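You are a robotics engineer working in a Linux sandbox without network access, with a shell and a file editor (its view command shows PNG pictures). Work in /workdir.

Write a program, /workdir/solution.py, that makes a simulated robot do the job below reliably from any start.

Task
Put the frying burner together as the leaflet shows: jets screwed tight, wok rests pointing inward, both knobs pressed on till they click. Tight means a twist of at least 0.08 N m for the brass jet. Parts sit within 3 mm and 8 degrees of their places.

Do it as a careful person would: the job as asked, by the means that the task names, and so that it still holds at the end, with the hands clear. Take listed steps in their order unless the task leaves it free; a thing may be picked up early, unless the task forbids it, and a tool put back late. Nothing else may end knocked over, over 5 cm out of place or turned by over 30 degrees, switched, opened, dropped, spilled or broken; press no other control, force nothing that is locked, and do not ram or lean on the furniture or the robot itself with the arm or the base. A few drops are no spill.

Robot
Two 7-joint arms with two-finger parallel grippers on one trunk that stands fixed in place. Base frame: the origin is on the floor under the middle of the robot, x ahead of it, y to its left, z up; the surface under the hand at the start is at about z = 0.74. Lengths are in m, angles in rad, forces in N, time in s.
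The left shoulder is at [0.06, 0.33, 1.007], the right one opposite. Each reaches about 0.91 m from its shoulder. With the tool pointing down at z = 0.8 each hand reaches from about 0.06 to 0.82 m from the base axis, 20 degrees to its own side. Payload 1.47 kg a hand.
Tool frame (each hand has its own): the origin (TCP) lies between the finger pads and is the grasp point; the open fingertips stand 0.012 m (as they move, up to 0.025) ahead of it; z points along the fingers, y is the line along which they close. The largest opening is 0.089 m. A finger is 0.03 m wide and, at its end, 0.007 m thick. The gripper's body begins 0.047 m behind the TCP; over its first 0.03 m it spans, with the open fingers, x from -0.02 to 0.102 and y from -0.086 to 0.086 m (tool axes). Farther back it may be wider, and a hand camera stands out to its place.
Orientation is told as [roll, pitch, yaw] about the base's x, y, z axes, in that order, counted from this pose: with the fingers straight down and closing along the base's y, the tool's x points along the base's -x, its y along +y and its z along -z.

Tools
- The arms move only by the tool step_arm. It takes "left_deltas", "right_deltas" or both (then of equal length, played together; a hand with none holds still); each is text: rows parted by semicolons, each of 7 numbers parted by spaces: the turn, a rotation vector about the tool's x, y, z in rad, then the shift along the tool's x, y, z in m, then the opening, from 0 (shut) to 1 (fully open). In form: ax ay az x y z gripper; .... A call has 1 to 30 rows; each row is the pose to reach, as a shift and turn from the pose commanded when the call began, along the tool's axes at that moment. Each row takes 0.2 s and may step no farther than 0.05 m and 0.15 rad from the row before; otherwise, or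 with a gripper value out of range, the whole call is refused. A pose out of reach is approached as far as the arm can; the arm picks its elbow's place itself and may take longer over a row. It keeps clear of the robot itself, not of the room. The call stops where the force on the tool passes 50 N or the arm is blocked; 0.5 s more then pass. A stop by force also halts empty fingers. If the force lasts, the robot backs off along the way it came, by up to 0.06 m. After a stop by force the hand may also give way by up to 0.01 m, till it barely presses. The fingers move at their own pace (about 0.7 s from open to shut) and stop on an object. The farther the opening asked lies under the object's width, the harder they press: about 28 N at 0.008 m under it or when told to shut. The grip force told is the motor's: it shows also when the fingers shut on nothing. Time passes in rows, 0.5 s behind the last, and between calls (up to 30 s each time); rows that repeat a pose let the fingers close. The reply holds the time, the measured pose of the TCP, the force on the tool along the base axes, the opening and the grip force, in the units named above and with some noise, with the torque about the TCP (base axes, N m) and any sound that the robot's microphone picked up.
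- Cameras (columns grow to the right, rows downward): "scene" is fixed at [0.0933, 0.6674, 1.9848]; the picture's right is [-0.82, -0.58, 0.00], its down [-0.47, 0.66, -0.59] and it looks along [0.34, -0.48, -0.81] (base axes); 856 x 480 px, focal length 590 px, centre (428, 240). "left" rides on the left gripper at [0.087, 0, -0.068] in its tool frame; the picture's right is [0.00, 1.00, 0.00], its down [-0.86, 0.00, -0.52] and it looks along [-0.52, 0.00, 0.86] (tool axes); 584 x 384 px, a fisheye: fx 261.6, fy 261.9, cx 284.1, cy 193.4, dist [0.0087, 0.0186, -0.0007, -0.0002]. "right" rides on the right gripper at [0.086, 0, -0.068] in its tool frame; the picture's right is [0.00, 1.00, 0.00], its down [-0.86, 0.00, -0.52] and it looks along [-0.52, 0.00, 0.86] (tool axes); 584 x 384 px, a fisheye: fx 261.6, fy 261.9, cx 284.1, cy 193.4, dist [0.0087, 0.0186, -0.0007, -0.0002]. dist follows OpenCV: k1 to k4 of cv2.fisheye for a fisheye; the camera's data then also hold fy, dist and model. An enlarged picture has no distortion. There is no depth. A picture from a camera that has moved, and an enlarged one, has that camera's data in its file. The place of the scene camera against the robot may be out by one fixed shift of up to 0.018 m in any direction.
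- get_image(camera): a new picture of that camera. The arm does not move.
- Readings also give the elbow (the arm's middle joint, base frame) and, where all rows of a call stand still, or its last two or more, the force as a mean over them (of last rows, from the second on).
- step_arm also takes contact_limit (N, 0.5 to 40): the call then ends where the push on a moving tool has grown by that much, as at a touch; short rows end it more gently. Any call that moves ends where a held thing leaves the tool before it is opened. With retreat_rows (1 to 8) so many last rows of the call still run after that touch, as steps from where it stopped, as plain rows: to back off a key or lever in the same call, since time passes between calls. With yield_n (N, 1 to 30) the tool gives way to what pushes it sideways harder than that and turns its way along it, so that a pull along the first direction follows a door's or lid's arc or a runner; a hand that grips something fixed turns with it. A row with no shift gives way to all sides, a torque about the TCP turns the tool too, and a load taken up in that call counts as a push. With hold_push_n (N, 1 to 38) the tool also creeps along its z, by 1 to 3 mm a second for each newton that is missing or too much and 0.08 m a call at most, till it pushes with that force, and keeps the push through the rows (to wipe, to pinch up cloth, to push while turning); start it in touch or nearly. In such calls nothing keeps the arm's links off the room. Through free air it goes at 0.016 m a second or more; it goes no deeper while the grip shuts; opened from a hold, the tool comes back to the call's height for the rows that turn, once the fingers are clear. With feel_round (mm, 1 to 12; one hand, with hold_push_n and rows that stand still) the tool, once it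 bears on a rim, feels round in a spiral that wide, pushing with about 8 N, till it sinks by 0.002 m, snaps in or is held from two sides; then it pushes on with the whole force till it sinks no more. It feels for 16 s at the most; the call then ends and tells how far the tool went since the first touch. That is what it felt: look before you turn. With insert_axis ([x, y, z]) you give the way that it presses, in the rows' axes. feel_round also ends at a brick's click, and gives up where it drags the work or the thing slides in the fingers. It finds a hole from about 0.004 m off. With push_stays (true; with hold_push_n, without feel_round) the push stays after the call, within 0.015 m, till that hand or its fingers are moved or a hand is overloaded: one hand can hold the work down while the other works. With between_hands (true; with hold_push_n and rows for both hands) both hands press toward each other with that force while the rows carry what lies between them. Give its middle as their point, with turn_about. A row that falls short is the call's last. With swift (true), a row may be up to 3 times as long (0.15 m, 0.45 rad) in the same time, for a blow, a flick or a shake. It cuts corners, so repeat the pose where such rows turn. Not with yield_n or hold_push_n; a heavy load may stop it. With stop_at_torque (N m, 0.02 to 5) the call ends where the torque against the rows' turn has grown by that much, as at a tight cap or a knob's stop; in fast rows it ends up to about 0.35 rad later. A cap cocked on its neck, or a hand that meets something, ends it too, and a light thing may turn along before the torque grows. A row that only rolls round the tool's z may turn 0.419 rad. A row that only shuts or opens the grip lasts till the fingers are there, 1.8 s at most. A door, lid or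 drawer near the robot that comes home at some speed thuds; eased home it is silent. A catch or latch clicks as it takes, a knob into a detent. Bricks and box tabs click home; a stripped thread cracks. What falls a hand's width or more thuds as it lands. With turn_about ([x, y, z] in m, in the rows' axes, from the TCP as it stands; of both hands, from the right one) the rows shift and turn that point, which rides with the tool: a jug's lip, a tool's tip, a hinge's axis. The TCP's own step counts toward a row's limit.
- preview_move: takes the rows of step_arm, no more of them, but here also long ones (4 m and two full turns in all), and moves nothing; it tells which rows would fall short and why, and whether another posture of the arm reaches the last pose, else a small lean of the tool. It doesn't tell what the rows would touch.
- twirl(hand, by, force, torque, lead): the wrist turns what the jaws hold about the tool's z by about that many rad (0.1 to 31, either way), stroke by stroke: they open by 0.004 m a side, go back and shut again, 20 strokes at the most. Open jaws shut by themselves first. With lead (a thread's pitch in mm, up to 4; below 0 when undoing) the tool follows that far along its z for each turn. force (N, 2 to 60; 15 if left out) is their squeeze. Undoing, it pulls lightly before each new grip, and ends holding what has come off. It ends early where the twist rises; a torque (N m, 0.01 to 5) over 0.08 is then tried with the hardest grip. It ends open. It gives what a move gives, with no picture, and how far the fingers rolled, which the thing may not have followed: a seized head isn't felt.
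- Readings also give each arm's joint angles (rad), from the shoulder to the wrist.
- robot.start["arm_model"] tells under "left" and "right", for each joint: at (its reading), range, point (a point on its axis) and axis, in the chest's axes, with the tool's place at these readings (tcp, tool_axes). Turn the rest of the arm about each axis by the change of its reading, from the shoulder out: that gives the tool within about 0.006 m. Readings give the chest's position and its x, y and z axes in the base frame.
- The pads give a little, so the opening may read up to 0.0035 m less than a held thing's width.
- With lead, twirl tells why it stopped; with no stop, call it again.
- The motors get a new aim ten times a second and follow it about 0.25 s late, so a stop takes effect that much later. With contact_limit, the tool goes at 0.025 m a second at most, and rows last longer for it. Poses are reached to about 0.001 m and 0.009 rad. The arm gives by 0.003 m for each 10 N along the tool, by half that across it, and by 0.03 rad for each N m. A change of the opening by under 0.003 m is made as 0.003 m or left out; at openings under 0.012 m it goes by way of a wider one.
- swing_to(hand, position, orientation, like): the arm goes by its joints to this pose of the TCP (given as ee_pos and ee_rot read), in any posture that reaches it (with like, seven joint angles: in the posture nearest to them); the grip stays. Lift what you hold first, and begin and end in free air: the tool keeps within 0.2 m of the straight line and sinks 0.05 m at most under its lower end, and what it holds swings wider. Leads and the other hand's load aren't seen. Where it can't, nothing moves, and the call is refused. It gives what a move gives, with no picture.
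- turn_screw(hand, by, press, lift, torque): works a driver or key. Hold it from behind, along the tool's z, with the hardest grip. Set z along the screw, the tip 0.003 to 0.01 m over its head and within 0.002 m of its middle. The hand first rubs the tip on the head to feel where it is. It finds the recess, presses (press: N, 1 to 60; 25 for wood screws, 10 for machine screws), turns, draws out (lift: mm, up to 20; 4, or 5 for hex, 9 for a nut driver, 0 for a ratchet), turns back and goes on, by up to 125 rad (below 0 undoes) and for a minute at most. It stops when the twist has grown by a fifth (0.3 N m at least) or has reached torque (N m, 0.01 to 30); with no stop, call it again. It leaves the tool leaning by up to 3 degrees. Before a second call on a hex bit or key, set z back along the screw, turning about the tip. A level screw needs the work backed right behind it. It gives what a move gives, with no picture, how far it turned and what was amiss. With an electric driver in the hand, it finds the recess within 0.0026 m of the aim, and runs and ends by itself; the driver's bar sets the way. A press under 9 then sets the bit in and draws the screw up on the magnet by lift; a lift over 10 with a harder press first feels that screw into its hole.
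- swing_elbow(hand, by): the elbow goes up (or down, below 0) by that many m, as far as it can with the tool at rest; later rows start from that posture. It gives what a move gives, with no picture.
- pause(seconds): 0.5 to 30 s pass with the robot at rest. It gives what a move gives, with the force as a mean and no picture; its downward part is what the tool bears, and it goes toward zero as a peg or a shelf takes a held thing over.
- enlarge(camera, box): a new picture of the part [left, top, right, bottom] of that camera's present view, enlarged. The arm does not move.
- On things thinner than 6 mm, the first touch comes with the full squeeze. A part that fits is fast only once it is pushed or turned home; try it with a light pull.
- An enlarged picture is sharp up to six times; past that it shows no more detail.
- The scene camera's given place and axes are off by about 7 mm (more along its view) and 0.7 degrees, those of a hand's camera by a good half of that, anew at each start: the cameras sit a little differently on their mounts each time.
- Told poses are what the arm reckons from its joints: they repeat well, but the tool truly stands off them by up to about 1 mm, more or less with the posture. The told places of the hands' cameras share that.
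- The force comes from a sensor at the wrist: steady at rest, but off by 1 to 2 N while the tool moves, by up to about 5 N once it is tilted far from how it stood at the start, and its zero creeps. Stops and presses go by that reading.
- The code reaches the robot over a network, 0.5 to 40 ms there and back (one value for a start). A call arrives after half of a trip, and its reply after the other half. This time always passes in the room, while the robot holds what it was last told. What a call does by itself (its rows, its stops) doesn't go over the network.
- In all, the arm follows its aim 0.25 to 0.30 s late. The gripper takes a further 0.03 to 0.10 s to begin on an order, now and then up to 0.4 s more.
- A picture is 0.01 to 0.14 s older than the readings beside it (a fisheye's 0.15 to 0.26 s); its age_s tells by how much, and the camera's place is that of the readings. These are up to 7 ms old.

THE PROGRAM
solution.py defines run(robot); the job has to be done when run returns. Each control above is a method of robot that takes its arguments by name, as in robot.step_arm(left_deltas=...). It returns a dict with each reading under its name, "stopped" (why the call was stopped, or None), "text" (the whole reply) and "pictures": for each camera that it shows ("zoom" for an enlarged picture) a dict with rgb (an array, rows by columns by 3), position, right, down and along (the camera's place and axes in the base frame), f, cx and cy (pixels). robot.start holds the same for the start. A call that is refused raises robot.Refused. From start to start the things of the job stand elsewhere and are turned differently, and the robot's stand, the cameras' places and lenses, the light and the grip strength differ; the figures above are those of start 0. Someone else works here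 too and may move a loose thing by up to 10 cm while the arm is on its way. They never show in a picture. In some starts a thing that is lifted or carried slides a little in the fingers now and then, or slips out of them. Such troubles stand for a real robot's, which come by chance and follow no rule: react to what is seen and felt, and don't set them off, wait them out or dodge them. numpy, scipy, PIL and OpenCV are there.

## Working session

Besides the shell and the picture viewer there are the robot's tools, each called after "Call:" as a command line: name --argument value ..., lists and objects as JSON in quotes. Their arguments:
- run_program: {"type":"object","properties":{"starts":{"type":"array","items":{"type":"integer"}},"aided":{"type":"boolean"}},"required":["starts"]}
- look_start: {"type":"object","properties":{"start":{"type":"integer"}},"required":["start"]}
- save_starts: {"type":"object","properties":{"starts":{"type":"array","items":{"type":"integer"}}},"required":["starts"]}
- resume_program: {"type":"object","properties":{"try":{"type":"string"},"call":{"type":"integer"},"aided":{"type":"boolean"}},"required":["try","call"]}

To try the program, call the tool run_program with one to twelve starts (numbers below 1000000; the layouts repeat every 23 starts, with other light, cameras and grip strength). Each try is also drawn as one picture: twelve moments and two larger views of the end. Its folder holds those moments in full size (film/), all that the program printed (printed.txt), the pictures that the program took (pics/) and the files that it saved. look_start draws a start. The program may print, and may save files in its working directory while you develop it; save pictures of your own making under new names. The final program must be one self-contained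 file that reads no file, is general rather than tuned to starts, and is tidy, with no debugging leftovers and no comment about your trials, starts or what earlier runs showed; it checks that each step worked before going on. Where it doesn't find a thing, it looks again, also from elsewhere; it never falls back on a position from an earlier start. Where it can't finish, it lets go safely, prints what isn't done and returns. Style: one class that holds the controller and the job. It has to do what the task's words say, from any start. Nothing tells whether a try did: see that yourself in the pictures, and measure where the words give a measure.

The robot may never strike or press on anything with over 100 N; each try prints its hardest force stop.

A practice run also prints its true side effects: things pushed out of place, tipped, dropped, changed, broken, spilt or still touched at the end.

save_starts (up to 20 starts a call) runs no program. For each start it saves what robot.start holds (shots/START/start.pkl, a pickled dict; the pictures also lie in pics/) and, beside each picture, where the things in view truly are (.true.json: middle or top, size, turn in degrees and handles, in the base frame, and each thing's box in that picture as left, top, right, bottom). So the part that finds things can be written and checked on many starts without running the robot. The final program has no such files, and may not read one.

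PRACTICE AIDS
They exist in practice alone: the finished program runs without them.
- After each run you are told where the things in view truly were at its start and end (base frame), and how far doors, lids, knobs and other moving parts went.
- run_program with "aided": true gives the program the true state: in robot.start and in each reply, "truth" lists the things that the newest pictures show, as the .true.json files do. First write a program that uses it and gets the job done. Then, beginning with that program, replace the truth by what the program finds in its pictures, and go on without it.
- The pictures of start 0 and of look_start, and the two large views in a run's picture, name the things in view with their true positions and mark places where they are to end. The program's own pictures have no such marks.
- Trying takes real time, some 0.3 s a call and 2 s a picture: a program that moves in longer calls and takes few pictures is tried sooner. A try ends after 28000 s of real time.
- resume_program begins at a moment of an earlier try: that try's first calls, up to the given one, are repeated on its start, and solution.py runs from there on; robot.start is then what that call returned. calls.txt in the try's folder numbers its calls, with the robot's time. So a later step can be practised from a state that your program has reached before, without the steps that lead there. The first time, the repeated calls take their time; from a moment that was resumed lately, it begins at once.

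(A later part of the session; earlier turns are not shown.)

```bash
cd /workdir; cat dev/src/60_plan.py dev/src/65_survey.py
```

```text
    # ------------------------------------------------------------------ planning

    def relief(self, *without):
        """Height maps of all that stands on the table, in cells of a millimetre: a close-fitting
        one for the fingers and a widened one for the rest of the hand."""
        origin, heights = np.array([0, -0.85]), np.full((1200, 1700), self.table, np.float32)
        for thing in self.fixtures + self.things:
            if any(thing is other for other in (*without, self.held)):
                continue
            for solid, planes in zip(thing.shape.solids, thing.shape.planes):
                corners = self.apply(thing.pose, solid)
                cells = (corners[:, :2] - origin) / MM
                low, high = np.int32(cells.min(0)), np.int32(cells.max(0)) + 2
                if (low < 0).any() or (high > heights.shape).any():
                    continue
                covered = np.zeros(high - low, np.uint8)
                cv2.fillConvexPoly(covered, cv2.convexHull(np.int32((cells - low)[:, ::-1] * 16)), 1, shift=4)
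                x, y = (origin[k] + np.arange(low[k], high[k]) * MM for k in (0, 1))
                top = np.full(covered.shape, corners[:, 2].max())
                for a, b, c, d in planes @ np.linalg.inv(thing.pose):
                    if 0.3 < c < 0.999 and len(planes) < 12:
                        top = np.minimum(top, -(a * x[:, None] + b * y + d) / c)
                patch = heights[low[0]:high[0], low[1]:high[1]]
                np.maximum(patch, top * covered, out=patch, casting='unsafe')
        fine, wide = (cv2.dilate(heights, cv2.getStructuringElement(cv2.MORPH_ELLIPSE, (k, k))) for k in (3, 17))
        return Record(origin=origin, fine=fine, wide=wide)

    @staticmethod
    def sunk(relief, heights, points):
        """How deep the deepest of some points lies in a height map."""
        cells = np.clip(np.int32((points[..., :2] - relief.origin) / MM + 0.5), 0, np.array(heights.shape) - 1)
        return (heights[cells[..., 0], cells[..., 1]] - points[..., 2]).max(-1)

    @staticmethod
    def skin(xs, ys, zs, spacing):
        """Points on the faces of a block, given in mm."""
        lines = [np.linspace(*span, int(np.ceil((span[1] - span[0]) / spacing)) + 1) for span in (xs, ys, zs)]
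        points = np.stack(np.meshgrid(*lines), -1).reshape(-1, 3)
        return points[((points == points.min(0)) | (points == points.max(0))).any(1)] * MM

    def hull(self, width, gap):
        """Points on a hand that is open by a gap on each side of a width: on the fingers, on two
        looser sleeves round them, and on the rest of the hand."""
        key = round(width, 4), gap
        if key not in self.hulls:
            tip, pad = max(self.fingertip(width), self.fingertip(width + 2 * gap)) / MM, (width / 2 + gap) / MM
            parts = [np.vstack([self.skin((-15 - more, 15 + more), (pad, pad + 7.2 + more), (tip - 14, tip), step),
                                self.skin((-15 - more, 15 + more), (pad, pad + 7.2 + more), (tip - 46, tip - 17), 5),
                                self.skin((-9 - more, 9 + more), (pad + 8, pad + 13.7 + more), (tip - 46, tip - 12), 4)])
                     for more, step in ((0, 2.5), (2, 4), (5, 4))]
            parts.append(np.vstack([self.skin((-14, 14), (0, pad + 20), (-60, tip - 44), 10),
                                    self.skin((-14, 14), (0, pad + 36), (-60, tip - 53), 10),
                                    self.skin((-14, 14), (0, pad + 50), (-90, tip - 63), 10),
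                                    self.skin((-27, 27), (0, 55), (-150, -47), 12),
                                    self.skin((-58, -33), (0, 25), (-140, -78), 12),
                                    self.skin((68, 112), (0, 24), (-112, -59), 12),
                                    self.skin((20, 112), (0, 15), (-170, -112), 15),
                                    self.skin((-42, 42), (0, 42), (-290, -150), 21)]))
            self.hulls[key] = [np.float32(np.vstack([part, part * (1, -1, 1)])) for part in parts]
        return self.hulls[key]

    @staticmethod
    def spread(poses, points):
        """The points as each of the poses places them."""
        return points @ np.float32(poses[:, :3, :3]).transpose(0, 2, 1) + np.float32(poses[:, None, :3, 3])

    def crowding(self, relief, poses, width, gap):
        """The cost of lowering the open hand into each pose; infinite where it would touch something."""
        fingers, sleeve, loose_sleeve, body = self.hull(width, gap)
        costs = np.full(len(poses), np.inf)
        clear = np.flatnonzero((poses[:, 2, 2] < -0.55) & (np.abs(poses[:, 2, 1]) < 0.14))
        clear = clear[self.sunk(relief, relief.fine, self.spread(poses[clear], fingers)) < -0.0008]
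        near = [self.sunk(relief, relief.fine, self.spread(poses[clear], points)) > 0.002 for points in (sleeve, loose_sleeve)]
        room = -self.sunk(relief, relief.wide, self.spread(poses[clear], body))
        costs[clear] = np.where(room > 0.002, 0.5 * near[0] + 0.2 * near[1] + 20 * np.maximum(0.02 - room, 0), np.inf)
        return costs

    def strain(self, hand, relief, poses):
        """The cost of each pose to an arm; infinite where it is out of reach or the wrist is too low."""
        stretch = np.maximum(*(self.arm_state(hand, self.shifted(poses, z=rise))[0] for rise in (0, 0.04)))
        axis, turn = poses[:, :3, 2], np.abs(self.wrist_turn(hand, poses)[0])
        tilt = np.arccos(np.clip(-axis[:, 2], -1, 1))
        flange = poses[:, :3, 3] - WRIST_BEHIND * axis
        across = np.cross(axis, np.cross(self.shoulder[hand] - flange, axis))
        wrist = flange + WRIST_ASIDE * across / np.linalg.norm(across, axis=1, keepdims=True)
        low = self.sunk(relief, relief.wide, wrist[:, None] + self.skin((-75, 75), (-75, 75), (-60, -59), 15)) > 0
        costs = 0.04 * turn + 25 * np.maximum(stretch - WRIST_REACH + 0.015, 0) + 0.8 * tilt ** 2
        costs += 3 * np.maximum(-SIDE[hand] * poses[:, 1, 3] - 0.1, 0) + 5 * np.maximum(0.3 - stretch, 0)
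        return np.where((stretch > WRIST_REACH) | (turn > np.pi - 0.4 - 0.6 * tilt) | low, np.inf, costs)

    def grip_pose(self, middle, width, depth, lean=0.0, yaw=0.0, roll=0.0, aside=0.0):
        """The tool's pose when a point lies between the pads, that far aside and behind the fingertips."""
        return (self.frame(middle, yaw, 0, roll) @ self.frame(pitch=lean) @ TOOL_DOWN
                @ self.frame((-aside, 0, depth - self.fingertip(width))))

    def grips(self, kind):
        """All ways to grip a kind of part, the handiest first."""
        grips = []
        for middle, yaws, roll, width, depths, handicap in GRIPS[kind]:
            leans = np.radians(sorted({*LEANS, *(-lean for lean in LEANS)}))
            for yaw, depth, lean, aside in product(np.radians(yaws), depths, leans, (0, 5, -5, 10, -10)):
                pose = self.grip_pose(np.array(middle) * MM, width * MM, depth * MM, lean, yaw, np.radians(roll), aside * MM)
                cost = handicap + 0.15 * depths.index(depth) + 0.004 * aside ** 2 + min(abs(lean), 1)
                grips.append(Record(pose=pose, width=width * MM, cost=cost, makeshift=handicap == MAKESHIFT))
        return sorted(grips, key=lambda grip: grip.cost)

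    def alike(self, kind, pose):
        """The poses that are the same to the fingers, by the part's symmetry."""
        count, axis = THINGS[kind][1], pose[:3, 2]
        if count == 24 and abs(axis[2]) < 0.95:
            pose = self.frame(pose[:3, 3], np.arctan2(axis[1], axis[0]), np.arccos(axis[2]))
        return np.array([pose @ self.frame(yaw=k * 2 * np.pi / count) for k in range(count)])

    def plans(self, part, goals, makeshift=False, extra=0):
        """Ways to take a part and to bring it into one of the goal poses with the same grip, best first."""
        relief, cleared, starts, plans = self.relief(), self.relief(part), self.alike(part.kind, part.pose), []
        for grip in self.grips(part.kind):
            if grip.makeshift and not makeshift or len(plans) > 8 and grip.cost > min(plan.cost for plan in plans):
                break
            ends = []
            for poses, heights in ((starts @ grip.pose, relief), (goals @ grip.pose, cleared)):
                costs = np.array([self.crowding(heights, poses, grip.width, gap) + cost for gap, cost in GAPS])
                ends.append(Record(poses=poses, costs=costs.min(0), gaps=np.array(GAPS)[costs.argmin(0), 0]))
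                if np.isinf(costs).all():
                    break
            else:
                for hand in HANDS:
                    take, leave = (end.costs + self.strain(hand, relief, end.poses) for end in ends)
                    turns = [self.wrist_turn(hand, end.poses)[0] for end in ends]
                    costs = take[:, None] + leave + 0.03 * np.abs(turns[0][:, None] - turns[1]) + extra
                    i, k = np.unravel_index(costs.argmin(), costs.shape)
                    if np.isfinite(costs[i, k]):
                        plans.append(Record(hand=hand, part=part, grip=grip, take=ends[0].poses[i], leave=ends[1].poses[k],
                                            take_gap=ends[0].gaps[i], leave_gap=ends[1].gaps[k], relay=False, slide=False,
                                            cost=costs[i, k] + grip.cost + 0.2 * (hand != self.active)))
        return sorted(plans, key=lambda plan: plan.cost)

    def free_spots(self, part):
        """Empty places on the table that both arms reach easily, the best for a part first."""
        relief, spots = self.relief(), []
        room = cv2.distanceTransform(np.uint8(relief.fine < self.table + 0.002), cv2.DIST_L2, 3) * MM
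        x, y = np.meshgrid(*(relief.origin[k] + np.arange(room.shape[k]) * MM for k in (0, 1)), indexing='ij')
        radius = np.linalg.norm(part.shape.corners[:, :2], axis=1).max()
        far = np.maximum(*(np.hypot(x - self.shoulder[hand][0], y - self.shoulder[hand][1]) for hand in HANDS))
        costs = (12 * np.maximum(radius + 0.07 - room, 0) + 2 * np.maximum(far - 0.66, 0)
                 + 0.5 * np.hypot(x - part.pose[0, 3], y - part.pose[1, 3]))
        across, along = np.abs(y - self.base[1, 3]), x - self.base[0, 3]
        costs[(room < radius + 0.02) | (along < -0.32) | (along > 0.05) | (across > 0.42)] = np.inf
        while len(spots) < 4 and np.isfinite(costs.min()):
            cell = np.unravel_index(costs.argmin(), costs.shape)
            spots.append(np.array([x[cell], y[cell], self.table]))
            costs[np.hypot(x - x[cell], y - y[cell]) < 0.12] = np.inf
        return spots

    def laid_down(self, kind, spot, resting):
        """A resting pose at a spot, at all headings."""
        return np.array([self.frame(spot, k * np.pi / 12) @ self.alike(kind, resting)[0] for k in range(24)])

    def prospect(self, part, pose, seats):
        """The cost of the next move if a part lay in this pose: into its seat, or else onto its foot."""
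        present, part.pose = part.pose, pose
        if pose[2, 2] < UPRIGHT:
            seats = self.laid_down(part.kind, (*self.middle(part)[:2], self.table), self.resting_poses(part.kind)[0])
        plans, part.pose = self.plans(part, seats), present
        return min([plan.cost for plan in plans] + [20]) + 3 * (pose[2, 2] < UPRIGHT)

    def relay_plans(self, part, seats):
        """Ways to move a part to a free spot from which it gets on better: stood up, or else as it lies."""
        as_it_lies = self.shifted(part.pose, *-self.middle(part)[:2], -self.lowest(part))
        restings = [pose for pose in self.resting_poses(part.kind) if pose[2, 2] > part.pose[2, 2] + 0.2]
        spots, relays = self.free_spots(part), []
        for resting, spot in product(restings + [as_it_lies], spots):
            goals = self.laid_down(part.kind, spot, resting)
            if self.plans(part, goals, resting is as_it_lies):
                step = 24 if THINGS[part.kind][1] > 1 and abs(resting[2, 2]) > UPRIGHT else 2
                ahead = np.repeat([self.prospect(part, goal, seats) for goal in goals[::step]], step)
                for plan in self.plans(part, goals, resting is as_it_lies, ahead - ahead.min()):
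                    plan.cost, plan.relay = plan.cost + ahead.min() + 0.5, True
                    relays.append(plan)
                if relays and min(plan.cost for plan in relays) < 12:
                    break
        return relays

    def next_moves(self, part, seats):
        """The plans that bring a part into its seat or nearer to that, best first."""
        shift = self.way_out(part)
        if shift is not None:
            goals = self.shifted(self.alike(part.kind, part.pose), *shift)
            plans = self.plans(part, goals, True, np.where(np.eye(len(goals)), 0, np.inf))
            for plan in plans:
                plan.slide = True
            return plans
        plans = self.plans(part, seats, extra=0 if part.pose[2, 2] > UPRIGHT else 12)
        if not plans or plans[0].cost > 2:
            plans += self.relay_plans(part, seats)
        return sorted(plans, key=lambda plan: plan.cost)

    def way_out(self, part):
        """The level shift that takes a part from under the base's disc, if it is there."""
        points = self.apply(part.pose, part.shape.points)
        low, centre = points[points[:, 2] < self.table + 0.04], self.base[:3, 3]
        if not len(low) or np.hypot(*(low - centre)[:, :2].T).min() > DISC + 0.002:
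            return None
        relief, ways = self.relief(part, self.fixtures[0]), []
        radial = np.arctan2(*(self.middle(part) - centre)[1::-1])
        for angle in radial + np.radians(np.arange(-60, 61, 10)):
            steps = np.arange(0.002, 0.2, 0.002)[:, None, None] * (np.cos(angle), np.sin(angle), 0)
            count = np.argmax(np.linalg.norm((low + steps - centre)[..., :2], axis=2).min(1) > DISC + 0.01) + 1
            touches = (self.sunk(relief, relief.fine, (low + steps[:count])[..., None, :]) > 0.002).sum()
            ways.append((touches + count, steps[count - 1, 0]))
        return min(ways, key=lambda way: way[0])[1]

    # ------------------------------------------------------------------ getting to know the table

    def spot_base(self):
        """Roughly where the burner base stands, if the views so far show its blue disc."""
        x, y = np.meshgrid(np.arange(0.3, 1.0, 4 * MM), np.arange(-0.5, 0.5, 4 * MM), indexing='ij')
        points, blue = np.dstack([x, y, np.full_like(x, self.table + DECK)]), np.zeros(x.shape, np.float32)
        for view in self.views:
            colour = self.sample(self.smooth(view), self.project(view, points))
            seen = ~self.unseen(view, points.reshape(-1, 3)).reshape(x.shape)
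            blue = np.maximum(blue, seen & (colour[..., 2] > 1.45 * colour[..., 0] + 5))
        disc = np.float32(np.hypot(*np.mgrid[-32:33, -32:33]) * 4 * MM < DISC)
        share = cv2.filter2D(blue, -1, disc / disc.sum(), borderType=cv2.BORDER_CONSTANT)
        self.log('blue', share.max())  # DEV
        return points[np.unravel_index(share.argmax(), share.shape)] - (0, 0, DECK) if share.max() > 0.4 else None

    def circle_base(self, hand, rough):
        """Pictures of the base with the wrist turned all round, and once leaning."""
        way = rough - self.shoulder[hand]
        distance, heading = np.hypot(*way[:2]), np.arctan2(way[1], way[0])
        stations = [(min(0.66, 0.92 * distance), 0.19, turn, 0) for turn in (5.6, 3.9, 2.2, 0.5)]
        stations += [(distance - 0.09, 0.16, 0.5, -0.55)]
        views = []
        for reach, height, turn, lean in stations:
            place = (*(self.shoulder[hand] + way * reach / distance)[:2], self.table + height)
            self.travel(hand, self.down_pose(place, heading + SIDE[hand] * turn, lean), FULL_OPENING)
            views += self.look(hand, self.lathe([(DISC, DECK)], 16) + rough)
        return views

    def match_base(self, hand, rough, views):
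        """The pose of the base; how the hand's camera sits on its mount is found along with it."""
        plain, base, results = self.shapes['plain base'], self.shapes['base'], []
        wide, close = views[-10::2], views[-9::2]
        for shift in ((0, 0, 0), *(0.006 * np.eye(3)), *(-0.006 * np.eye(3))):
            self.mount_error[hand] = self.frame(shift)
            pose = self.sweep(plain, [self.frame(rough)], wide, span=0.04, blur=3)[0]
            pose = self.fit(plain, pose, views, (), (0.02, 0.02, 0, 0, 0, 0), (15, 12, 10, 8, 6, 4, 3), pose, hand)
            pose = self.sweep(base, [pose @ self.frame(yaw=yaw) for yaw in np.arange(-0.4, 0.41, 0.02)], wide, span=0)[0]
            pose = self.fit(base, pose, views, (), (0.01, 0.01, 0.005, 0, 0, 0.1), (3, 3, 2, 2, 1, 1), pose, hand)
            results.append((self.agreement(base, pose, close)[0], pose, self.mount_error[hand]))
            if results[-1][0] > 0.62:
                break
        merit, pose, self.mount_error[hand] = max(results, key=lambda result: result[0])
        self.log('base', hand, [round(r[0], 2) for r in results], pose[:3, 3] * 1000, self.yaw_of(pose))  # DEV
        return pose if merit > SURE else None

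    def calibrate(self, hand):
        """The base as this hand finds it by sight and, for its height, by touch; None if it doesn't."""
        views = self.scan(hand)
        self.views += views
        rough = self.spot_base()
        if rough is None:
            return None
        views = views + self.circle_base(hand, rough)
        self.views += views[-10::2]
        pose = self.match_base(hand, rough, views)
        if pose is None:
            return None
        deck = self.grip_pose(self.apply(pose, (-0.097, 0, DECK)), 0, 0, yaw=SIDE[hand] * np.pi / 2)
        self.travel(hand, self.shifted(deck, z=0.05), 0)
        pose = self.shifted(pose, z=self.lower(hand, deck, 0.012))
        self.rise(hand, 0.08)
        pose = self.fit(self.shapes['base'], pose, views, (), (0.01, 0.01, 0, 0, 0, 0.1), (3, 2, 1, 1, 0.7), pose, hand)
        self.log('touched', hand, pose[:3, 3] * 1000, self.difference(np.eye(4), self.mount_error[hand]) * 1000,  # DEV
                 self.agreement(self.shapes['base'], pose, views[-9::2]))  # DEV
        return pose

    def scan(self, hand):
        """Wide pictures of this hand's half of the table."""
        views = []
        for x, y, yaw in ((0.40, 0.25, 0.5), (0.55, 0.22, 1.57), (0.50, 0.33, 3.14), (0.64, 0.40, 4.7), (0.64, 0.36, 5.8)):
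            self.travel(hand, self.down_pose((x, SIDE[hand] * y, self.table + 0.24), SIDE[hand] * yaw), FULL_OPENING)
            views.append(self.snap(hand))
        return views

    def survey(self):
        """Finds the base with each hand, then the leaflet and the loose things."""
        bases = {}
        for hand in HANDS[::-1]:
            self.use(hand)
            for _ in range(3):
                bases[hand] = self.calibrate(hand)
                if bases[hand] is not None:
                    break
            else:
                raise RuntimeError('the burner base was not found')
        self.base = self.frame(np.mean([pose[:3, 3] for pose in bases.values()], axis=0),
                               np.mean([self.yaw_of(pose) for pose in bases.values()]))
        self.table = self.base[2, 3]
        for hand in HANDS:
            self.offset[hand] = self.base[:3, 3] - bases[hand][:3, 3]
            self.aim[hand] = self.shifted(self.aim[hand], *self.offset[hand])
        self.fixtures = [self.thing('base', self.base), self.thing('feet', self.base)]
        self.find_leaflet(self.views)
        self.find_things(self.views, self.table)
        self.log_things()  # DEV

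    def vantage(self, hand, relief, place, yaw):
        """A free pose above a place from which to look at it with the wrist turned so, or None."""
        shifts = self.block(np.arange(-0.2, 0.11, 0.025), np.arange(-0.15, 0.16, 0.025), (0.19, 0.24))
        poses = np.array([self.down_pose((*place[:2], self.table) + shift, yaw) for shift in shifts])
        costs = self.crowding(relief, poses, 0.08, 0.004) + self.strain(hand, relief, poses) + 8 * np.linalg.norm(shifts, axis=1)
        return poses[costs.argmin()] if np.isfinite(costs.min()) else None

    def review(self, views):
        """Forgets the loose things that the views show to be gone, and looks for all that is missing."""
        for thing in [thing for thing in self.things if thing.host is None]:
            near = self.best_views(views, thing.pose[:3, 3], self.around(thing), 4)
            if len(near) > 1 and np.linalg.norm(near[0].told[:3, 3] - thing.pose[:3, 3]) < 0.42:
                if self.measure(thing, near, span=0.004) < max(LIKELY, 0.6 * min(thing.merit, 0.6)):
                    self.forget(thing)
        for level in (0, DECK):
            if any(self.lacking(kind) for kind in THINGS):
                self.find_things(views, self.table + level)
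        self.log_things()  # DEV

    def search(self, kind, place=None):
        """Looks for missing parts of a kind: round the place where one was lost, then all over the table."""
        if place is not None:
            hand = min(HANDS, key=lambda hand: abs(place[1] - self.shoulder[hand][1]) - 0.15 * (hand == self.active))
            relief, views = self.relief(), []
            self.use(hand)
            for turn in (0.9, 2.4, 3.9, 5.4):
                heading = np.arctan2(*(place - self.shoulder[hand])[1::-1])
                pose = self.vantage(hand, relief, place, heading + SIDE[hand] * turn)
                if pose is not None:
                    self.travel(hand, pose, FULL_OPENING)
                    views.append(self.snap(hand))
            self.review(views) if views else None
        if self.lacking(kind):
            views = []
            for hand in sorted(HANDS, key=lambda hand: hand != self.active):
                self.use(hand)
                views += self.scan(hand) + self.circle_base(hand, self.base[:3, 3])[::2]
            self.review(views)
```

```bash
cd /workdir; cat dev/src/70_handle.py dev/src/75_fasten.py dev/src/80_job.py dev/src/90_dev.py dev/src/99_run.py; cat dev/exp1.py
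```

```text
    # ------------------------------------------------------------------ handling a part

    def forget(self, thing):
        self.things = [other for other in self.things if other is not thing]

    def relocate(self, thing, pose):
        """Gives a thing a new pose; what is fitted to it goes along."""
        change, thing.pose = pose @ np.linalg.inv(thing.pose), pose
        for other in self.things:
            if other.host is thing:
                self.relocate(other, change @ other.pose)

    def measure(self, thing, views, span=0.0, slack=(0.003, 0.003, 0, 0, 0, 0.1), axes=None):
        """Corrects a thing's pose if the views show it near there; tells how well they do."""
        shape, pose, others = thing.shape, thing.pose, self.around(thing)
        if span:
            turns = np.arange(6) * np.pi / 18 if thing.kind == 'jet' and pose[2, 2] > UPRIGHT else [0]
            wide = [view for view in views if view.fisheye is not None]
            pose = self.sweep(shape, [pose @ self.frame(yaw=turn) for turn in turns], wide, others, span, MM)[0]
        pose = self.fit(shape, pose, views, others, slack, (2, 1.5, 1, 0.7), axes)
        merit = self.agreement(shape, pose, views, others)[0]
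        self.log_fit(thing, pose, views, merit)  # DEV
        if merit > LIKELY:
            self.relocate(thing, pose)
        return merit

    def lose(self, part, why):
        """Gives up a part's pose: it has to be looked for."""
        self.forget(part)
        self.lost = self.middle(part)
        raise RuntimeError(f'the {part.kind} {why}')

    def follow(self, part, before, pose):
        """A tool pose that was meant for a part's earlier pose, moved along with the part."""
        if THINGS[part.kind][1] == 24 and abs(before[2, 2]) > UPRIGHT:
            return self.shifted(pose, *(part.pose - before)[:3, 3])
        return part.pose @ np.linalg.inv(before) @ pose

    def take(self, plan):
        """Grips a part as planned, after a look from close by; tells whether the plan still held."""
        hand, part, width, before = plan.hand, plan.part, plan.grip.width, plan.part.pose
        clearance = self.corners(part)[:, 2].max() - self.apply(plan.take, self.hull(width, plan.take_gap)[0])[:, 2].min()
        if not self.travel(hand, self.shifted(plan.take, z=clearance + 0.02), width + 2 * plan.take_gap):
            raise RuntimeError(f'the hand did not get to the {part.kind}')
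        views = self.look(hand, self.corners(part))
        if self.measure(part, views, span=0.008) < LIKELY:
            self.lose(part, 'is not where it was')
        for other in self.things:
            if other is not part and other.host is None and np.linalg.norm(self.middle(other) - self.middle(part)) < 0.09:
                self.measure(other, views[:1], span=0.003, slack=(0.002, 0.002, 0, 0, 0, 0.03))
        grip = self.follow(part, before, plan.take)
        if np.isinf(self.crowding(self.relief(), self.shifted(grip, z=MM)[None], width, plan.take_gap - 0.7 * MM)[0]):
            return False
        self.move(hand, self.shifted(grip, z=clearance + 0.003), stride=0.01, contact_limit=5)
        short, before = self.lower(hand, grip), part.pose
        merit = self.measure(part, [self.snap(hand)], span=0.003)
        if short > 0.0025 or merit < LIKELY or np.linalg.norm((part.pose - before)[:3, 3]) > 0.003:
            self.rise(hand, clearance + 0.02)
            self.lose(part, 'is not between the fingers')
        self.held_width = self.set_fingers(hand, 0)
        self.log('gripped', part.kind, self.held_width, self.now[hand + '_finger_force'], short * 1000)  # DEV
        if self.held_width < 0.002 or abs(self.held_width - width) > 0.004 and not plan.grip.makeshift:
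            self.set_fingers(hand, width + 2 * plan.take_gap)
            self.rise(hand, clearance + 0.02)
            self.lose(part, 'was not gripped')
        part.pose = self.shifted(part.pose, *(self.tool(hand) - grip)[:3, 3] @ np.outer(grip[:3, 1], grip[:3, 1]))
        self.measure(part, self.look(hand, self.corners(part)), slack=(0.0015, 0.0015, 0, 0, 0, 0.05))
        self.held, self.in_hand = part, np.linalg.inv(self.tool(hand)) @ part.pose
        return True

    def gauge(self, hand, views):
        """Measures how the held part sits in the fingers now."""
        tool = self.tool(hand)
        axes = tool @ self.frame((0, 0, 0.018))
        merit = self.measure(self.held, views, slack=(0.0015, 0.0005, 0.001, 0.01, 0.03, 0.03), axes=axes)
        self.in_hand = np.linalg.inv(tool) @ self.held.pose
        return merit

    def release(self, hand, gap):
        """Lets go of the held part and lifts the hand clear of it."""
        part, self.held = self.held, None
        self.set_fingers(hand, self.held_width + 2 * gap)
        tips = self.apply(self.tool(hand), self.hull(self.held_width, gap)[0])[:, 2].min()
        self.rise(hand, self.corners(part)[:, 2].max() - tips + 0.02)

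    def tool_for(self, goal, near):
        """The tool's pose that brings the held part into a goal pose, or into the like of it that
        takes the least turn from a given tool pose."""
        goals = self.alike(self.held.kind, goal)
        if THINGS[self.held.kind][1] == 24:
            goals = np.array([goal @ self.frame(yaw=turn) for turn in np.radians(np.arange(360))])
        tools = goals @ np.linalg.inv(self.in_hand)
        return tools[np.argmax((tools[:, :3, :3] * near[:3, :3]).sum((1, 2)))]

    def put_down(self, plan):
        """Moves the held part to the plan's place on the table, sliding it there if that is planned."""
        hand, part = plan.hand, self.held
        if plan.slide:
            goal = self.shifted(self.aim[hand], *(plan.leave - plan.take)[:3, 3])
            self.move(hand, goal, stride=0.004, contact_limit=18)
        else:
            goal = self.tool_for(plan.leave @ np.linalg.inv(plan.grip.pose), plan.leave)
            if not self.travel(hand, self.shifted(goal, z=0.015)):
                raise RuntimeError(f'the {part.kind} did not get to a free place')
            self.lower(hand, goal, 0.006)
        self.release(hand, plan.leave_gap)
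        self.forget(part)
        views = self.look(hand, self.corners(part))
        found = self.recognise(part.kind, np.r_[self.middle(part)[:2], self.table], views[:1], True)
        self.log('put down', part.kind, found.merit, found.pose[:3, 3] * 1000, found.pose[2, 2])  # DEV
        if found.merit < LIKELY:
            self.lose(part, 'did not stay where it was put')
        self.things.append(found)

    def insert(self, plan, seat):
        """Carries the held part over its seat, lines it up by sight and lowers it in."""
        hand, part, down = plan.hand, self.held, (0, 0, -1)
        if not self.travel(hand, self.shifted(self.tool_for(self.seat_pose(seat), plan.leave), z=HOVER)):
            raise RuntimeError(f'the {part.kind} did not get to its seat')
        for _ in range(3):
            views = self.look(hand, np.vstack([self.corners(part), self.apply(self.seat_pose(seat), part.shape.corners)]))
            if self.gauge(hand, views) < LIKELY:
                raise RuntimeError(f'the {part.kind} has shifted in the fingers')
            self.measure_host(seat, views)
            goal = self.tool_for(self.seat_pose(seat), plan.leave)
            self.move(hand, self.shifted(goal, z=seat.depth + 0.004), stride=0.005, settle=1, contact_limit=5)
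            short = self.lower(hand, goal, 0.002)
            self.log('lowered', part.kind, short * 1000, (self.tool(hand) - goal)[:2, 3] * 1000)  # DEV
            if short > seat.proud + 0.002:
                axis = np.round(self.tool(hand)[:3, :3].T @ down, 4).tolist()
                self.play(hand, [self.aim[hand]] * 3, hold_push_n=8, feel_round=3, insert_axis=axis)
                short = self.tool(hand)[2, 3] - goal[2, 3]
                self.log('felt', part.kind, short * 1000, (self.tool(hand) - goal)[:2, 3] * 1000)  # DEV
            if short < seat.proud + 0.002:
                return self.release(hand, plan.leave_gap)
            self.rise(hand, HOVER - short)
        raise RuntimeError(f'the {part.kind} does not go into its seat')

    def set_aside(self):
        """Puts the held part down on a free place as it is held, and lets go."""
        hand, part, relief = self.active, self.held, self.relief()
        as_held = self.shifted(part.pose, *-self.middle(part)[:2], -self.lowest(part))
        for spot in self.free_spots(part):
            tools = np.array([self.frame(spot, yaw) @ as_held for yaw in np.arange(24) * np.pi / 12]) @ np.linalg.inv(self.in_hand)
            costs = self.crowding(relief, self.shifted(tools, z=0.005), self.held_width, 0.005) + self.strain(hand, relief, tools)
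            if np.isfinite(costs.min()) and self.travel(hand, self.shifted(tools[costs.argmin()], z=0.03)):
                break
        self.lower(hand, self.aim[hand], self.lowest(part) - self.table + 0.01)
        self.release(hand, 0.005)

    # ------------------------------------------------------------------ screwing and pressing

    def stroke_plans(self, jet):
        """Ways to turn a jet on its stud, the longest stroke first: a hand and its poses along the stroke."""
        relief, plans = self.relief(jet), []
        turns = np.array([self.frame(jet.pose[:3, 3], -k * STROKE_STEP) for k in range(int(4 * np.pi / STROKE_STEP))])
        for hand, lean in product(HANDS, np.arange(-0.5, 0.51, 0.1)):
            poses = turns @ self.grip_pose((0, 0, 0.0215), 0.016, 0.0045 - 0.004 * abs(lean), lean)
            free = np.isfinite(self.crowding(relief, poses, 0.016, 0.0005) + self.strain(hand, relief, poses))
            run = max(np.split(poses, np.flatnonzero(~free)), key=len)[1:]
            if len(run) > 5:
                merit = len(run) * STROKE_STEP - 4 * abs(lean) + 0.7 * (hand == self.active)
                plans.append(Record(hand=hand, poses=run, lean=lean, merit=merit))
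        return sorted(plans, key=lambda plan: -plan.merit)

    def twist(self, hand):
        """The torque on the tool about the vertical, at rest."""
        return self.call('pause', seconds=0.5)[hand + '_wrist_torque'][2]

    def screw(self, jet, seat):
        """Turns a jet down its stud stroke by stroke, till it resists with the twist wanted."""
        for plan in self.stroke_plans(jet)[:8]:
            self.use(plan.hand)
            if self.reaches(plan.hand, self.shifted(plan.poses[0], z=HOVER), *plan.poses[::6], plan.poses[-1]):
                break
        else:
            raise RuntimeError('no hand can turn the jet')
        hand, opening, before = plan.hand, 0.0205, jet.pose
        if not self.travel(hand, self.shifted(plan.poses[0], z=HOVER), opening + 0.003):
            raise RuntimeError('the hand did not get to the jet')
        views = self.look(hand, self.corners(seat.host))
        self.measure_host(seat, views)
        shift = np.r_[(self.seat_pose(seat) - before)[:2, 3], self.seat_pose(seat)[2, 3] - before[2, 3]]
        stroke = self.shifted(plan.poses, *shift)
        swift = abs(plan.lean) < 0.05
        stroke = np.concatenate([stroke[:-1:3], stroke[-1:]]) if swift else stroke
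        angles = np.r_[0, np.cumsum([np.linalg.norm(self.difference(a, b)[3:]) for a, b in zip(stroke, stroke[1:])])]
        self.log('strokes', hand, plan.lean, angles[-1])  # DEV
        height, turned = seat.proud, 0.0
        if self.lower(hand, self.shifted(stroke[0], z=height)) > 0.003:
            raise RuntimeError('the fingers do not get round the jet')
        while turned < 32:
            idle = self.twist(hand)
            if abs(self.set_fingers(hand, 0) - 0.016) > 0.004:
                self.set_fingers(hand, opening)
                self.rise(hand)
                self.lose(jet, 'is not on its stud')
            drops = np.minimum(angles * PITCH / (2 * np.pi) + 0.0005, height + 0.0005)
            poses = [self.shifted(pose, z=height - drop) for pose, drop in zip(stroke, drops)]
            self.play(hand, poses[1:], swift=swift, stop_at_torque=0.8 * TIGHT)
            reached = np.argmax((stroke[:, :3, :3] * self.tool(hand)[:3, :3]).sum((1, 2)))
            twist = self.twist(hand) - idle
            self.log('stroke', angles[reached], twist, self.now[hand + '_contact_force'], self.held_width)  # DEV
            turned, height = turned + angles[reached], max(height - drops[reached] + 0.0005, 0)
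            self.set_fingers(hand, opening)
            if twist > 0.8 * TIGHT:
                self.rise(hand)
                self.log('tight', turned, twist)  # DEV
                return
            back = [self.shifted(pose, z=height) for pose in stroke[reached::-1]]
            self.play(hand, back + back[-1:], swift=swift)
        self.rise(hand)
        raise RuntimeError('the jet does not get tight')

    def press(self, knob, seat):
        """Presses a knob down its stem with the shut fingers, till it clicks."""
        relief, top = self.relief(knob), self.apply(self.seat_pose(seat), (0, 0, 0.032))
        poses = np.array([self.grip_pose(top, 0, 0, yaw=yaw) for yaw in np.arange(24) * np.pi / 12])
        costs = {hand: self.crowding(relief, poses, 0, 0.002) + self.strain(hand, relief, poses) + (hand != self.active)
                 for hand in HANDS}
        hand = min(HANDS, key=lambda hand: costs[hand].min())
        goal = poses[costs[hand].argmin()]
        self.use(hand)
        if not self.travel(hand, self.shifted(goal, z=0.02), 0):
            raise RuntimeError(f'the hand did not get to the {knob.kind}')
        short, clicked = self.lower(hand, goal), False
        self.log('knob top', short * 1000)  # DEV
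        for force in (30, 38) if short < seat.proud + 0.003 else ():
            self.play(hand, [self.aim[hand]] * 6, hold_push_n=force)
            clicked = 'heard' in self.now['text']
            self.log('pressed', (self.tool(hand) - goal)[:3, 3] * 1000, clicked)  # DEV
            if clicked:
                break
        self.rise(hand)
        if not clicked:
            raise RuntimeError(f'the {knob.kind} does not click')

    # ------------------------------------------------------------------ the job

    def leaflet_steps(self):
        """The seats in the leaflet's order.  Each has a pose on the base or on the head, the depth
        to which its part goes over or into it, and how far the part stands proud till it is fastened."""
        def seat(kind, on, pose, depth, proud=0.0):
            return Record(kind=kind, on=on, pose=pose, depth=depth, proud=proud, host=None, part=None, done=False)

        deck = self.frame((0, 0, DECK))
        seats = [seat('seal', 'base', deck, 0.0215), seat('head', 'base', deck @ self.frame((0, 0, 0.008), np.pi / 6), 0.0135)]
        seats += [seat('jet', 'head', self.frame(yaw=k * np.pi / 3) @ self.frame((STUD_CIRCLE, 0, 0.014)), 0.012, 0.0033)
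                  for k in (0, 5, 1, 4, 2, 3)]
        seats += [seat('spreader', 'head', self.frame((0, 0, 0.036)), 0.016), seat('shield', 'base', deck, 0.012)]
        seats += [seat('rest', 'base', self.frame(yaw=k * np.pi / 4) @ self.frame((SOCKET_CIRCLE, 0, DECK), np.pi), 0.012)
                  for k in (1, 7, 3, 5)]
        return seats + [seat(kind, 'base', self.frame((*at, 0.036)), 0.018, 0.0018) for kind, at in STEMS.items()]

    @staticmethod
    def seat_pose(seat):
        return seat.host.pose @ seat.pose

    def measure_host(self, seat, views):
        """Measures the base or the head anew, as this hand sees it from here."""
        if seat.on == 'head':
            return self.measure(seat.host, views, slack=(0.001, 0.001, 0, 0, 0, 0.03))
        return self.measure(seat.host, views, slack=(0.001, 0.001, 0, 0, 0, 0.002), axes=self.frame(self.seat_pose(seat)[:3, 3]))

    def check_seated(self, seat, proud):
        """Makes sure by a look that a part sits in its seat, at most this much too high."""
        part, hand = seat.part, self.active
        views = self.look(hand, self.corners(part))
        self.measure_host(seat, views)
        merit = self.measure(part, views, 0.002 * (part.kind == 'jet'), (0.0007, 0.0007, 0.004, 0.03, 0.03, 0.1), part.pose)
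        error = (part.pose - self.seat_pose(seat))[:3, 3]
        self.log('seated', part.kind, merit, error * 1000, np.degrees(np.arccos(min(part.pose[2, 2], 1))))  # DEV
        if merit < LIKELY:
            self.lose(part, 'is not in its seat')
        if np.hypot(*error[:2]) > 0.0025 or error[2] > proud + 0.002 or part.pose[2, 2] < np.cos(0.09):
            part.host = None
            raise RuntimeError(f'the {part.kind} does not sit right')

    def bring(self, seat):
        """Makes one move that takes a loose part into a seat or nearer to that."""
        goals = self.alike(seat.kind, self.seat_pose(seat))
        loose = [thing for thing in self.things if thing.kind == seat.kind and thing.host is None]
        if self.lost is not None or not loose:
            place, self.lost = self.lost, None
            return self.search(seat.kind, place)
        if len(loose) > 1:
            loose.sort(key=lambda part: self.prospect(part, part.pose, goals) + 20 * (part.pose[2, 2] < UPRIGHT))
        for part in loose:
            for plan in self.next_moves(part, goals)[:10]:
                self.use(plan.hand)
                hovers = [self.shifted(pose, z=HOVER) for pose in (plan.take, plan.leave)]
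                if self.reaches(plan.hand, hovers[0], plan.take, *hovers, plan.leave):
                    self.log_plan(plan)  # DEV
                    if not self.take(plan):
                        return
                    if plan.relay or plan.slide:
                        return self.put_down(plan)
                    self.insert(plan, seat)
                    part.pose, part.host = self.shifted(self.seat_pose(seat), z=seat.proud), seat.host
                    seat.part = part
                    return
        raise RuntimeError(f'no way was found to grip the {seat.kind}')

    def recover(self):
        """After a setback: empties the hand."""
        part, hand = self.held, self.active
        if part and self.now[hand + '_width'] > 0.5 * self.held_width:
            self.set_aside()
        if part:
            self.held, self.lost = None, self.middle(part)
            self.forget(part)

    def fill(self, seat):
        """Fits and fastens one part; tells whether that was done."""
        seat.host = next(thing for thing in self.fixtures + self.things if thing.kind == seat.on)
        for _ in range(14):
            try:
                self.recover()
                if seat.part is None:
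                    self.bring(seat)
                    continue
                self.check_seated(seat, seat.proud)
                if seat.proud:
                    (self.screw if seat.kind == 'jet' else self.press)(seat.part, seat)
                    seat.part.pose = self.seat_pose(seat)
                    self.check_seated(seat, 0)
                return True
            except (RuntimeError, self.robot.Refused) as setback:
                print(f'Setback: {setback}.')
                self.log('SETBACK', setback)  # DEV
                if seat.part and (seat.part.host is None or all(thing is not seat.part for thing in self.things)):
                    seat.part = None
        return False

    def run(self):
        seats = self.leaflet_steps()
        try:
            self.survey()
            for seat in seats:
                self.log('==== seat', seat.kind)  # DEV
                seat.done = self.fill(seat)
                if not seat.done:
                    break
        except (RuntimeError, self.robot.Refused) as trouble:
            print(f'Stopped: {trouble}.')
        self.recover()
        if self.active:
            self.park(self.active)
        undone = [seat.kind for seat in seats if not seat.done]
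        print('Not done: ' + ', '.join(undone) + '.' if undone else 'The burner is put together.')

    # ---- development only
    NAMES = {'jet': 'brass jet', 'rest': 'wok rest', 'seal': 'fibre seal', 'head': 'burner head', 'spreader': 'flame spreader',
             'shield': 'wind shield', 'red knob': 'red valve knob', 'black knob': 'black valve knob'}
    calls, fits, logfile, keep = 0, 0, None, True

    def log(self, *what):
        import time
        if BurnerJob.logfile is None:
            BurnerJob.logfile, BurnerJob.t0 = open('log.txt', 'w'), time.time()
        def f(v):
            if isinstance(v, (float, np.floating)):
                return f'{v:.4g}'
            if isinstance(v, np.ndarray):
                return '[' + ' '.join(f'{x:.1f}' if abs(v).max() > 1 else f'{x:.2f}' for x in v.ravel()) + ']'
            return str(v)
        print(f"{self.now['t']:6.1f}", *map(f, what), file=self.logfile, flush=True)

    def log_call(self, control, arguments, reply):
        if control in ('step_arm',):
            h = 'left' if 'left_deltas' in arguments else 'right'
            extra = [l for l in reply['text'].split('\n') if not l.startswith(('left_', 'right_', 't:', 'chest', 'truth'))]
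            opts = {k: v for k, v in arguments.items() if 'deltas' not in k}
            self.log('   .', h[0], arguments[h + '_deltas'].count(';') + 1, opts or '', np.array(reply[h + '_ee_pos']) * 1000,
                     'F', reply[h + '_contact_force'], 'Tz', reply[h + '_wrist_torque'][2], 'w', reply[h + '_width'],
                     'el', reply[h + '_elbow'][2], ' | '.join(extra).replace("; the commanded pose now lies on the row's line, as far along as the tool got", '')
                     .replace('the force on the tool changed by as much as was asked', 'TOUCH')[:400])

    def true_error(self, kind, pose):
        shape = self.shapes[kind]
        c = self.apply(pose, (shape.corners.min(0) + shape.corners.max(0)) / 2)
        m = [x for x in self.now.get('truth') or [] if x['name'] == self.NAMES.get(kind)]
        if not m:
            return ''
        x = min(m, key=lambda x: np.linalg.norm(c - x['centre']))
        return 'true-est ' + ' '.join(f'{v:.0f}' for v in (x['centre'] - c) * 1000) + f" tilt {x.get('tilt')}"

    def log_fit(self, thing, pose, views, merit):
        BurnerJob.fits += 1
        d = np.r_[(pose - thing.pose)[:3, 3] * 1000, np.degrees(Rotation.from_matrix(pose[:3, :3] @ thing.pose[:3, :3].T).as_rotvec())]
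        self.log(f'  fit{self.fits:03d}', thing.kind + '*' * (thing is self.held), f'{merit:.2f}', 'moved', ' '.join(f'{v:.1f}' for v in d), self.true_error(thing.kind, pose))
        if self.keep:
            import os
            os.makedirs('fits', exist_ok=True)
            v = views[-1]
            im = np.uint8(255 * (v.rgb[:, :, ::-1] / 255.) ** 0.7).copy()
            for u in self.project(v, self.apply(pose, self.outline(v, thing.shape, pose, self.around(thing))[0])):
                cv2.circle(im, (int(u[0] * 16), int(u[1] * 16)), 12, (0, 255, 0), -1, cv2.LINE_AA, 4)
            cv2.imwrite(f'fits/{self.fits:03d}.jpg', im)

    def log_things(self):
        self.log('things', len(self.things), '; '.join(f"{t.kind} {t.merit:.2f} {t.pose[0, 3]:.3f} {t.pose[1, 3]:.3f} {t.pose[2, 3]:.3f}" + ('' if t.pose[2, 2] > .98 else ' LYING')
                                                        for t in self.things if t.host is None))

    def log_plan(self, plan):
        tilt = lambda p: round(np.degrees(np.arccos(min(1, -p[2, 2]))))
        self.log('plan', plan.part.kind, plan.hand, 'relay' * plan.relay + 'slide' * plan.slide, 'makeshift' * plan.grip.makeshift, plan.cost, 'tilts', tilt(plan.take), tilt(plan.leave),
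                 'w', plan.grip.width, 'gaps', plan.take_gap, plan.leave_gap, plan.take[:3, 3] * 1000, plan.leave[:3, 3] * 1000)


def run(robot):
    BurnerJob(robot).run()


_steps = BurnerJob.leaflet_steps
BurnerJob.leaflet_steps = lambda self: [s for k, s in enumerate(_steps(self)) if k in (0, 1, 2, 7, 8, 9, 10, 14)]
```

```bash
cd /workdir; cat dev/exp2.py; ls runs | tail -8; cat runs/013*/printed.txt | head -60
```

```text
def run(robot):
    np.set_printoptions(precision=2,suppress=True,linewidth=200)
    j=BurnerJob(robot)
    def off(h):
        hd=j.arm_state(h,j.tool(h))[1]; e=np.array(j.now[h+'_elbow'])-j.shoulder[h]
        return round(float(SIDE[h]*(e[1]*np.cos(hd)-e[0]*np.sin(hd))),2)
    def show(h,t): print(t,j.now['t'],np.array(j.now[h+'_joint angles']),'off',off(h),np.array(j.now[h+'_ee_pos'][:2]),j.now['stopped'] or '')
    for h in HANDS:
        show(h,'start')
        P=[0.30,0.44*SIDE[h],1.04]
        try:
            r=j.call('swing_to',hand=h,position=P,orientation=[0,0,1.2*SIDE[h]],like=[-0.43,-0.6,0,2.2,0,1.5,-2.4])
        except robot.Refused as e: print(e)
        j.aim[h]=j.tool(h); show(h,'swung')
    h='right'; rng=np.random.default_rng(1)
    for mode in (0,1):
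        for k in range(8):
            p=(rng.uniform(.33,.42),rng.uniform(-.42,-.15),.93) if k%2 else (rng.uniform(.55,.66),rng.uniform(-.4,0),.93)
            hd=np.arctan2(p[1]+.33,p[0]-.06)
            if mode and abs(off(h))>.04:
                j.call('swing_elbow',hand=h,by=.3); j.aim[h]=j.tool(h); show(h,'   el')
            j.travel(h,j.down_pose(p,hd-np.pi+rng.uniform(-2.5,2.5))); show(h,mode)
010_start4
010_start5
010_start6
010_start8
010_start9
011_start4
012_start4
013_start4
start 0.0 [ 0.59 -0.16  0.11  1.96  0.02  1.35 -2.45] off -0.01 [0.39 0.05] 
swung 2.2 [-0.18 -0.77 -0.17  2.46 -0.12  1.44 -2.23] off 0.05 [0.3  0.44] 
start 2.2 [ 1.58 -0.73 -0.92  1.89 -0.56  1.72 -2.42] off 0.18 [ 0.44 -0.26] 
swung 4.9 [-0.18 -0.77 -0.17  2.46 -0.12  1.44 -2.23] off 0.05 [ 0.3  -0.44] 
0 8.3 [ 0.12  0.65  0.57  1.34 -0.35  1.25  1.97] off 0.06 [ 0.61 -0.02] 
0 10.6 [-0.41 -0.37  0.37  2.49  0.15  1.    0.26] off -0.04 [ 0.41 -0.34] 
0 12.5 [-0.26  0.48  0.53  1.58 -0.26  1.16 -0.09] off 0.05 [ 0.64 -0.24] 
0 14.7 [-0.15 -0.66  0.5   2.66  0.34  1.1  -0.48] off -0.1 [ 0.33 -0.22] 
0 16.7 [-0.16  0.52  0.76  1.6  -0.38  1.18  1.22] off 0.07 [ 0.59 -0.08] 
0 18.9 [-0.58 -0.53  0.38  2.61  0.23  1.04  0.29] off -0.06 [ 0.37 -0.38] 
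0 21.5 [-0.33  0.2   0.42  1.93 -0.1   1.03 -1.18] off 0.02 [ 0.57 -0.3 ] 
0 23.3 [-0.22 -0.6   0.34  2.66  0.21  1.06 -2.59] off -0.06 [ 0.35 -0.29] 
   el 24.4 [ 0.05 -0.57  0.08  2.67  0.05  1.04 -2.44] off -0.01 [ 0.36 -0.29] 
1 26.9 [ 0.2   0.62  0.22  1.3  -0.13  1.24 -0.13] off 0.02 [ 0.66 -0.11] 
1 29.3 [-0.12 -0.56 -0.04  2.66 -0.01  1.04 -2.34] off 0.01 [ 0.35 -0.38] 
1 31.4 [-0.15  0.29  0.12  1.78 -0.04  1.07 -0.59] off 0.01 [ 0.61 -0.35] 
1 33.6 [ 0.01 -0.38  0.2   2.52  0.09  1.   -2.16] off -0.02 [ 0.4  -0.25] 
1 36.1 [-0.05  0.19  0.35  1.92 -0.08  1.04  0.26] off 0.02 [ 0.55 -0.19] 
1 38.5 [ 0.13 -0.62  0.16  2.7   0.1   1.06 -1.85] off -0.03 [ 0.34 -0.25] 
1 40.3 [-0.01  0.32  0.08  1.74 -0.03  1.09 -1.68] off 0.01 [ 0.62 -0.3 ] 
1 41.9 [ 0.03 -0.49  0.11  2.61  0.06  1.01 -1.32] off -0.02 [ 0.38 -0.28] 
```

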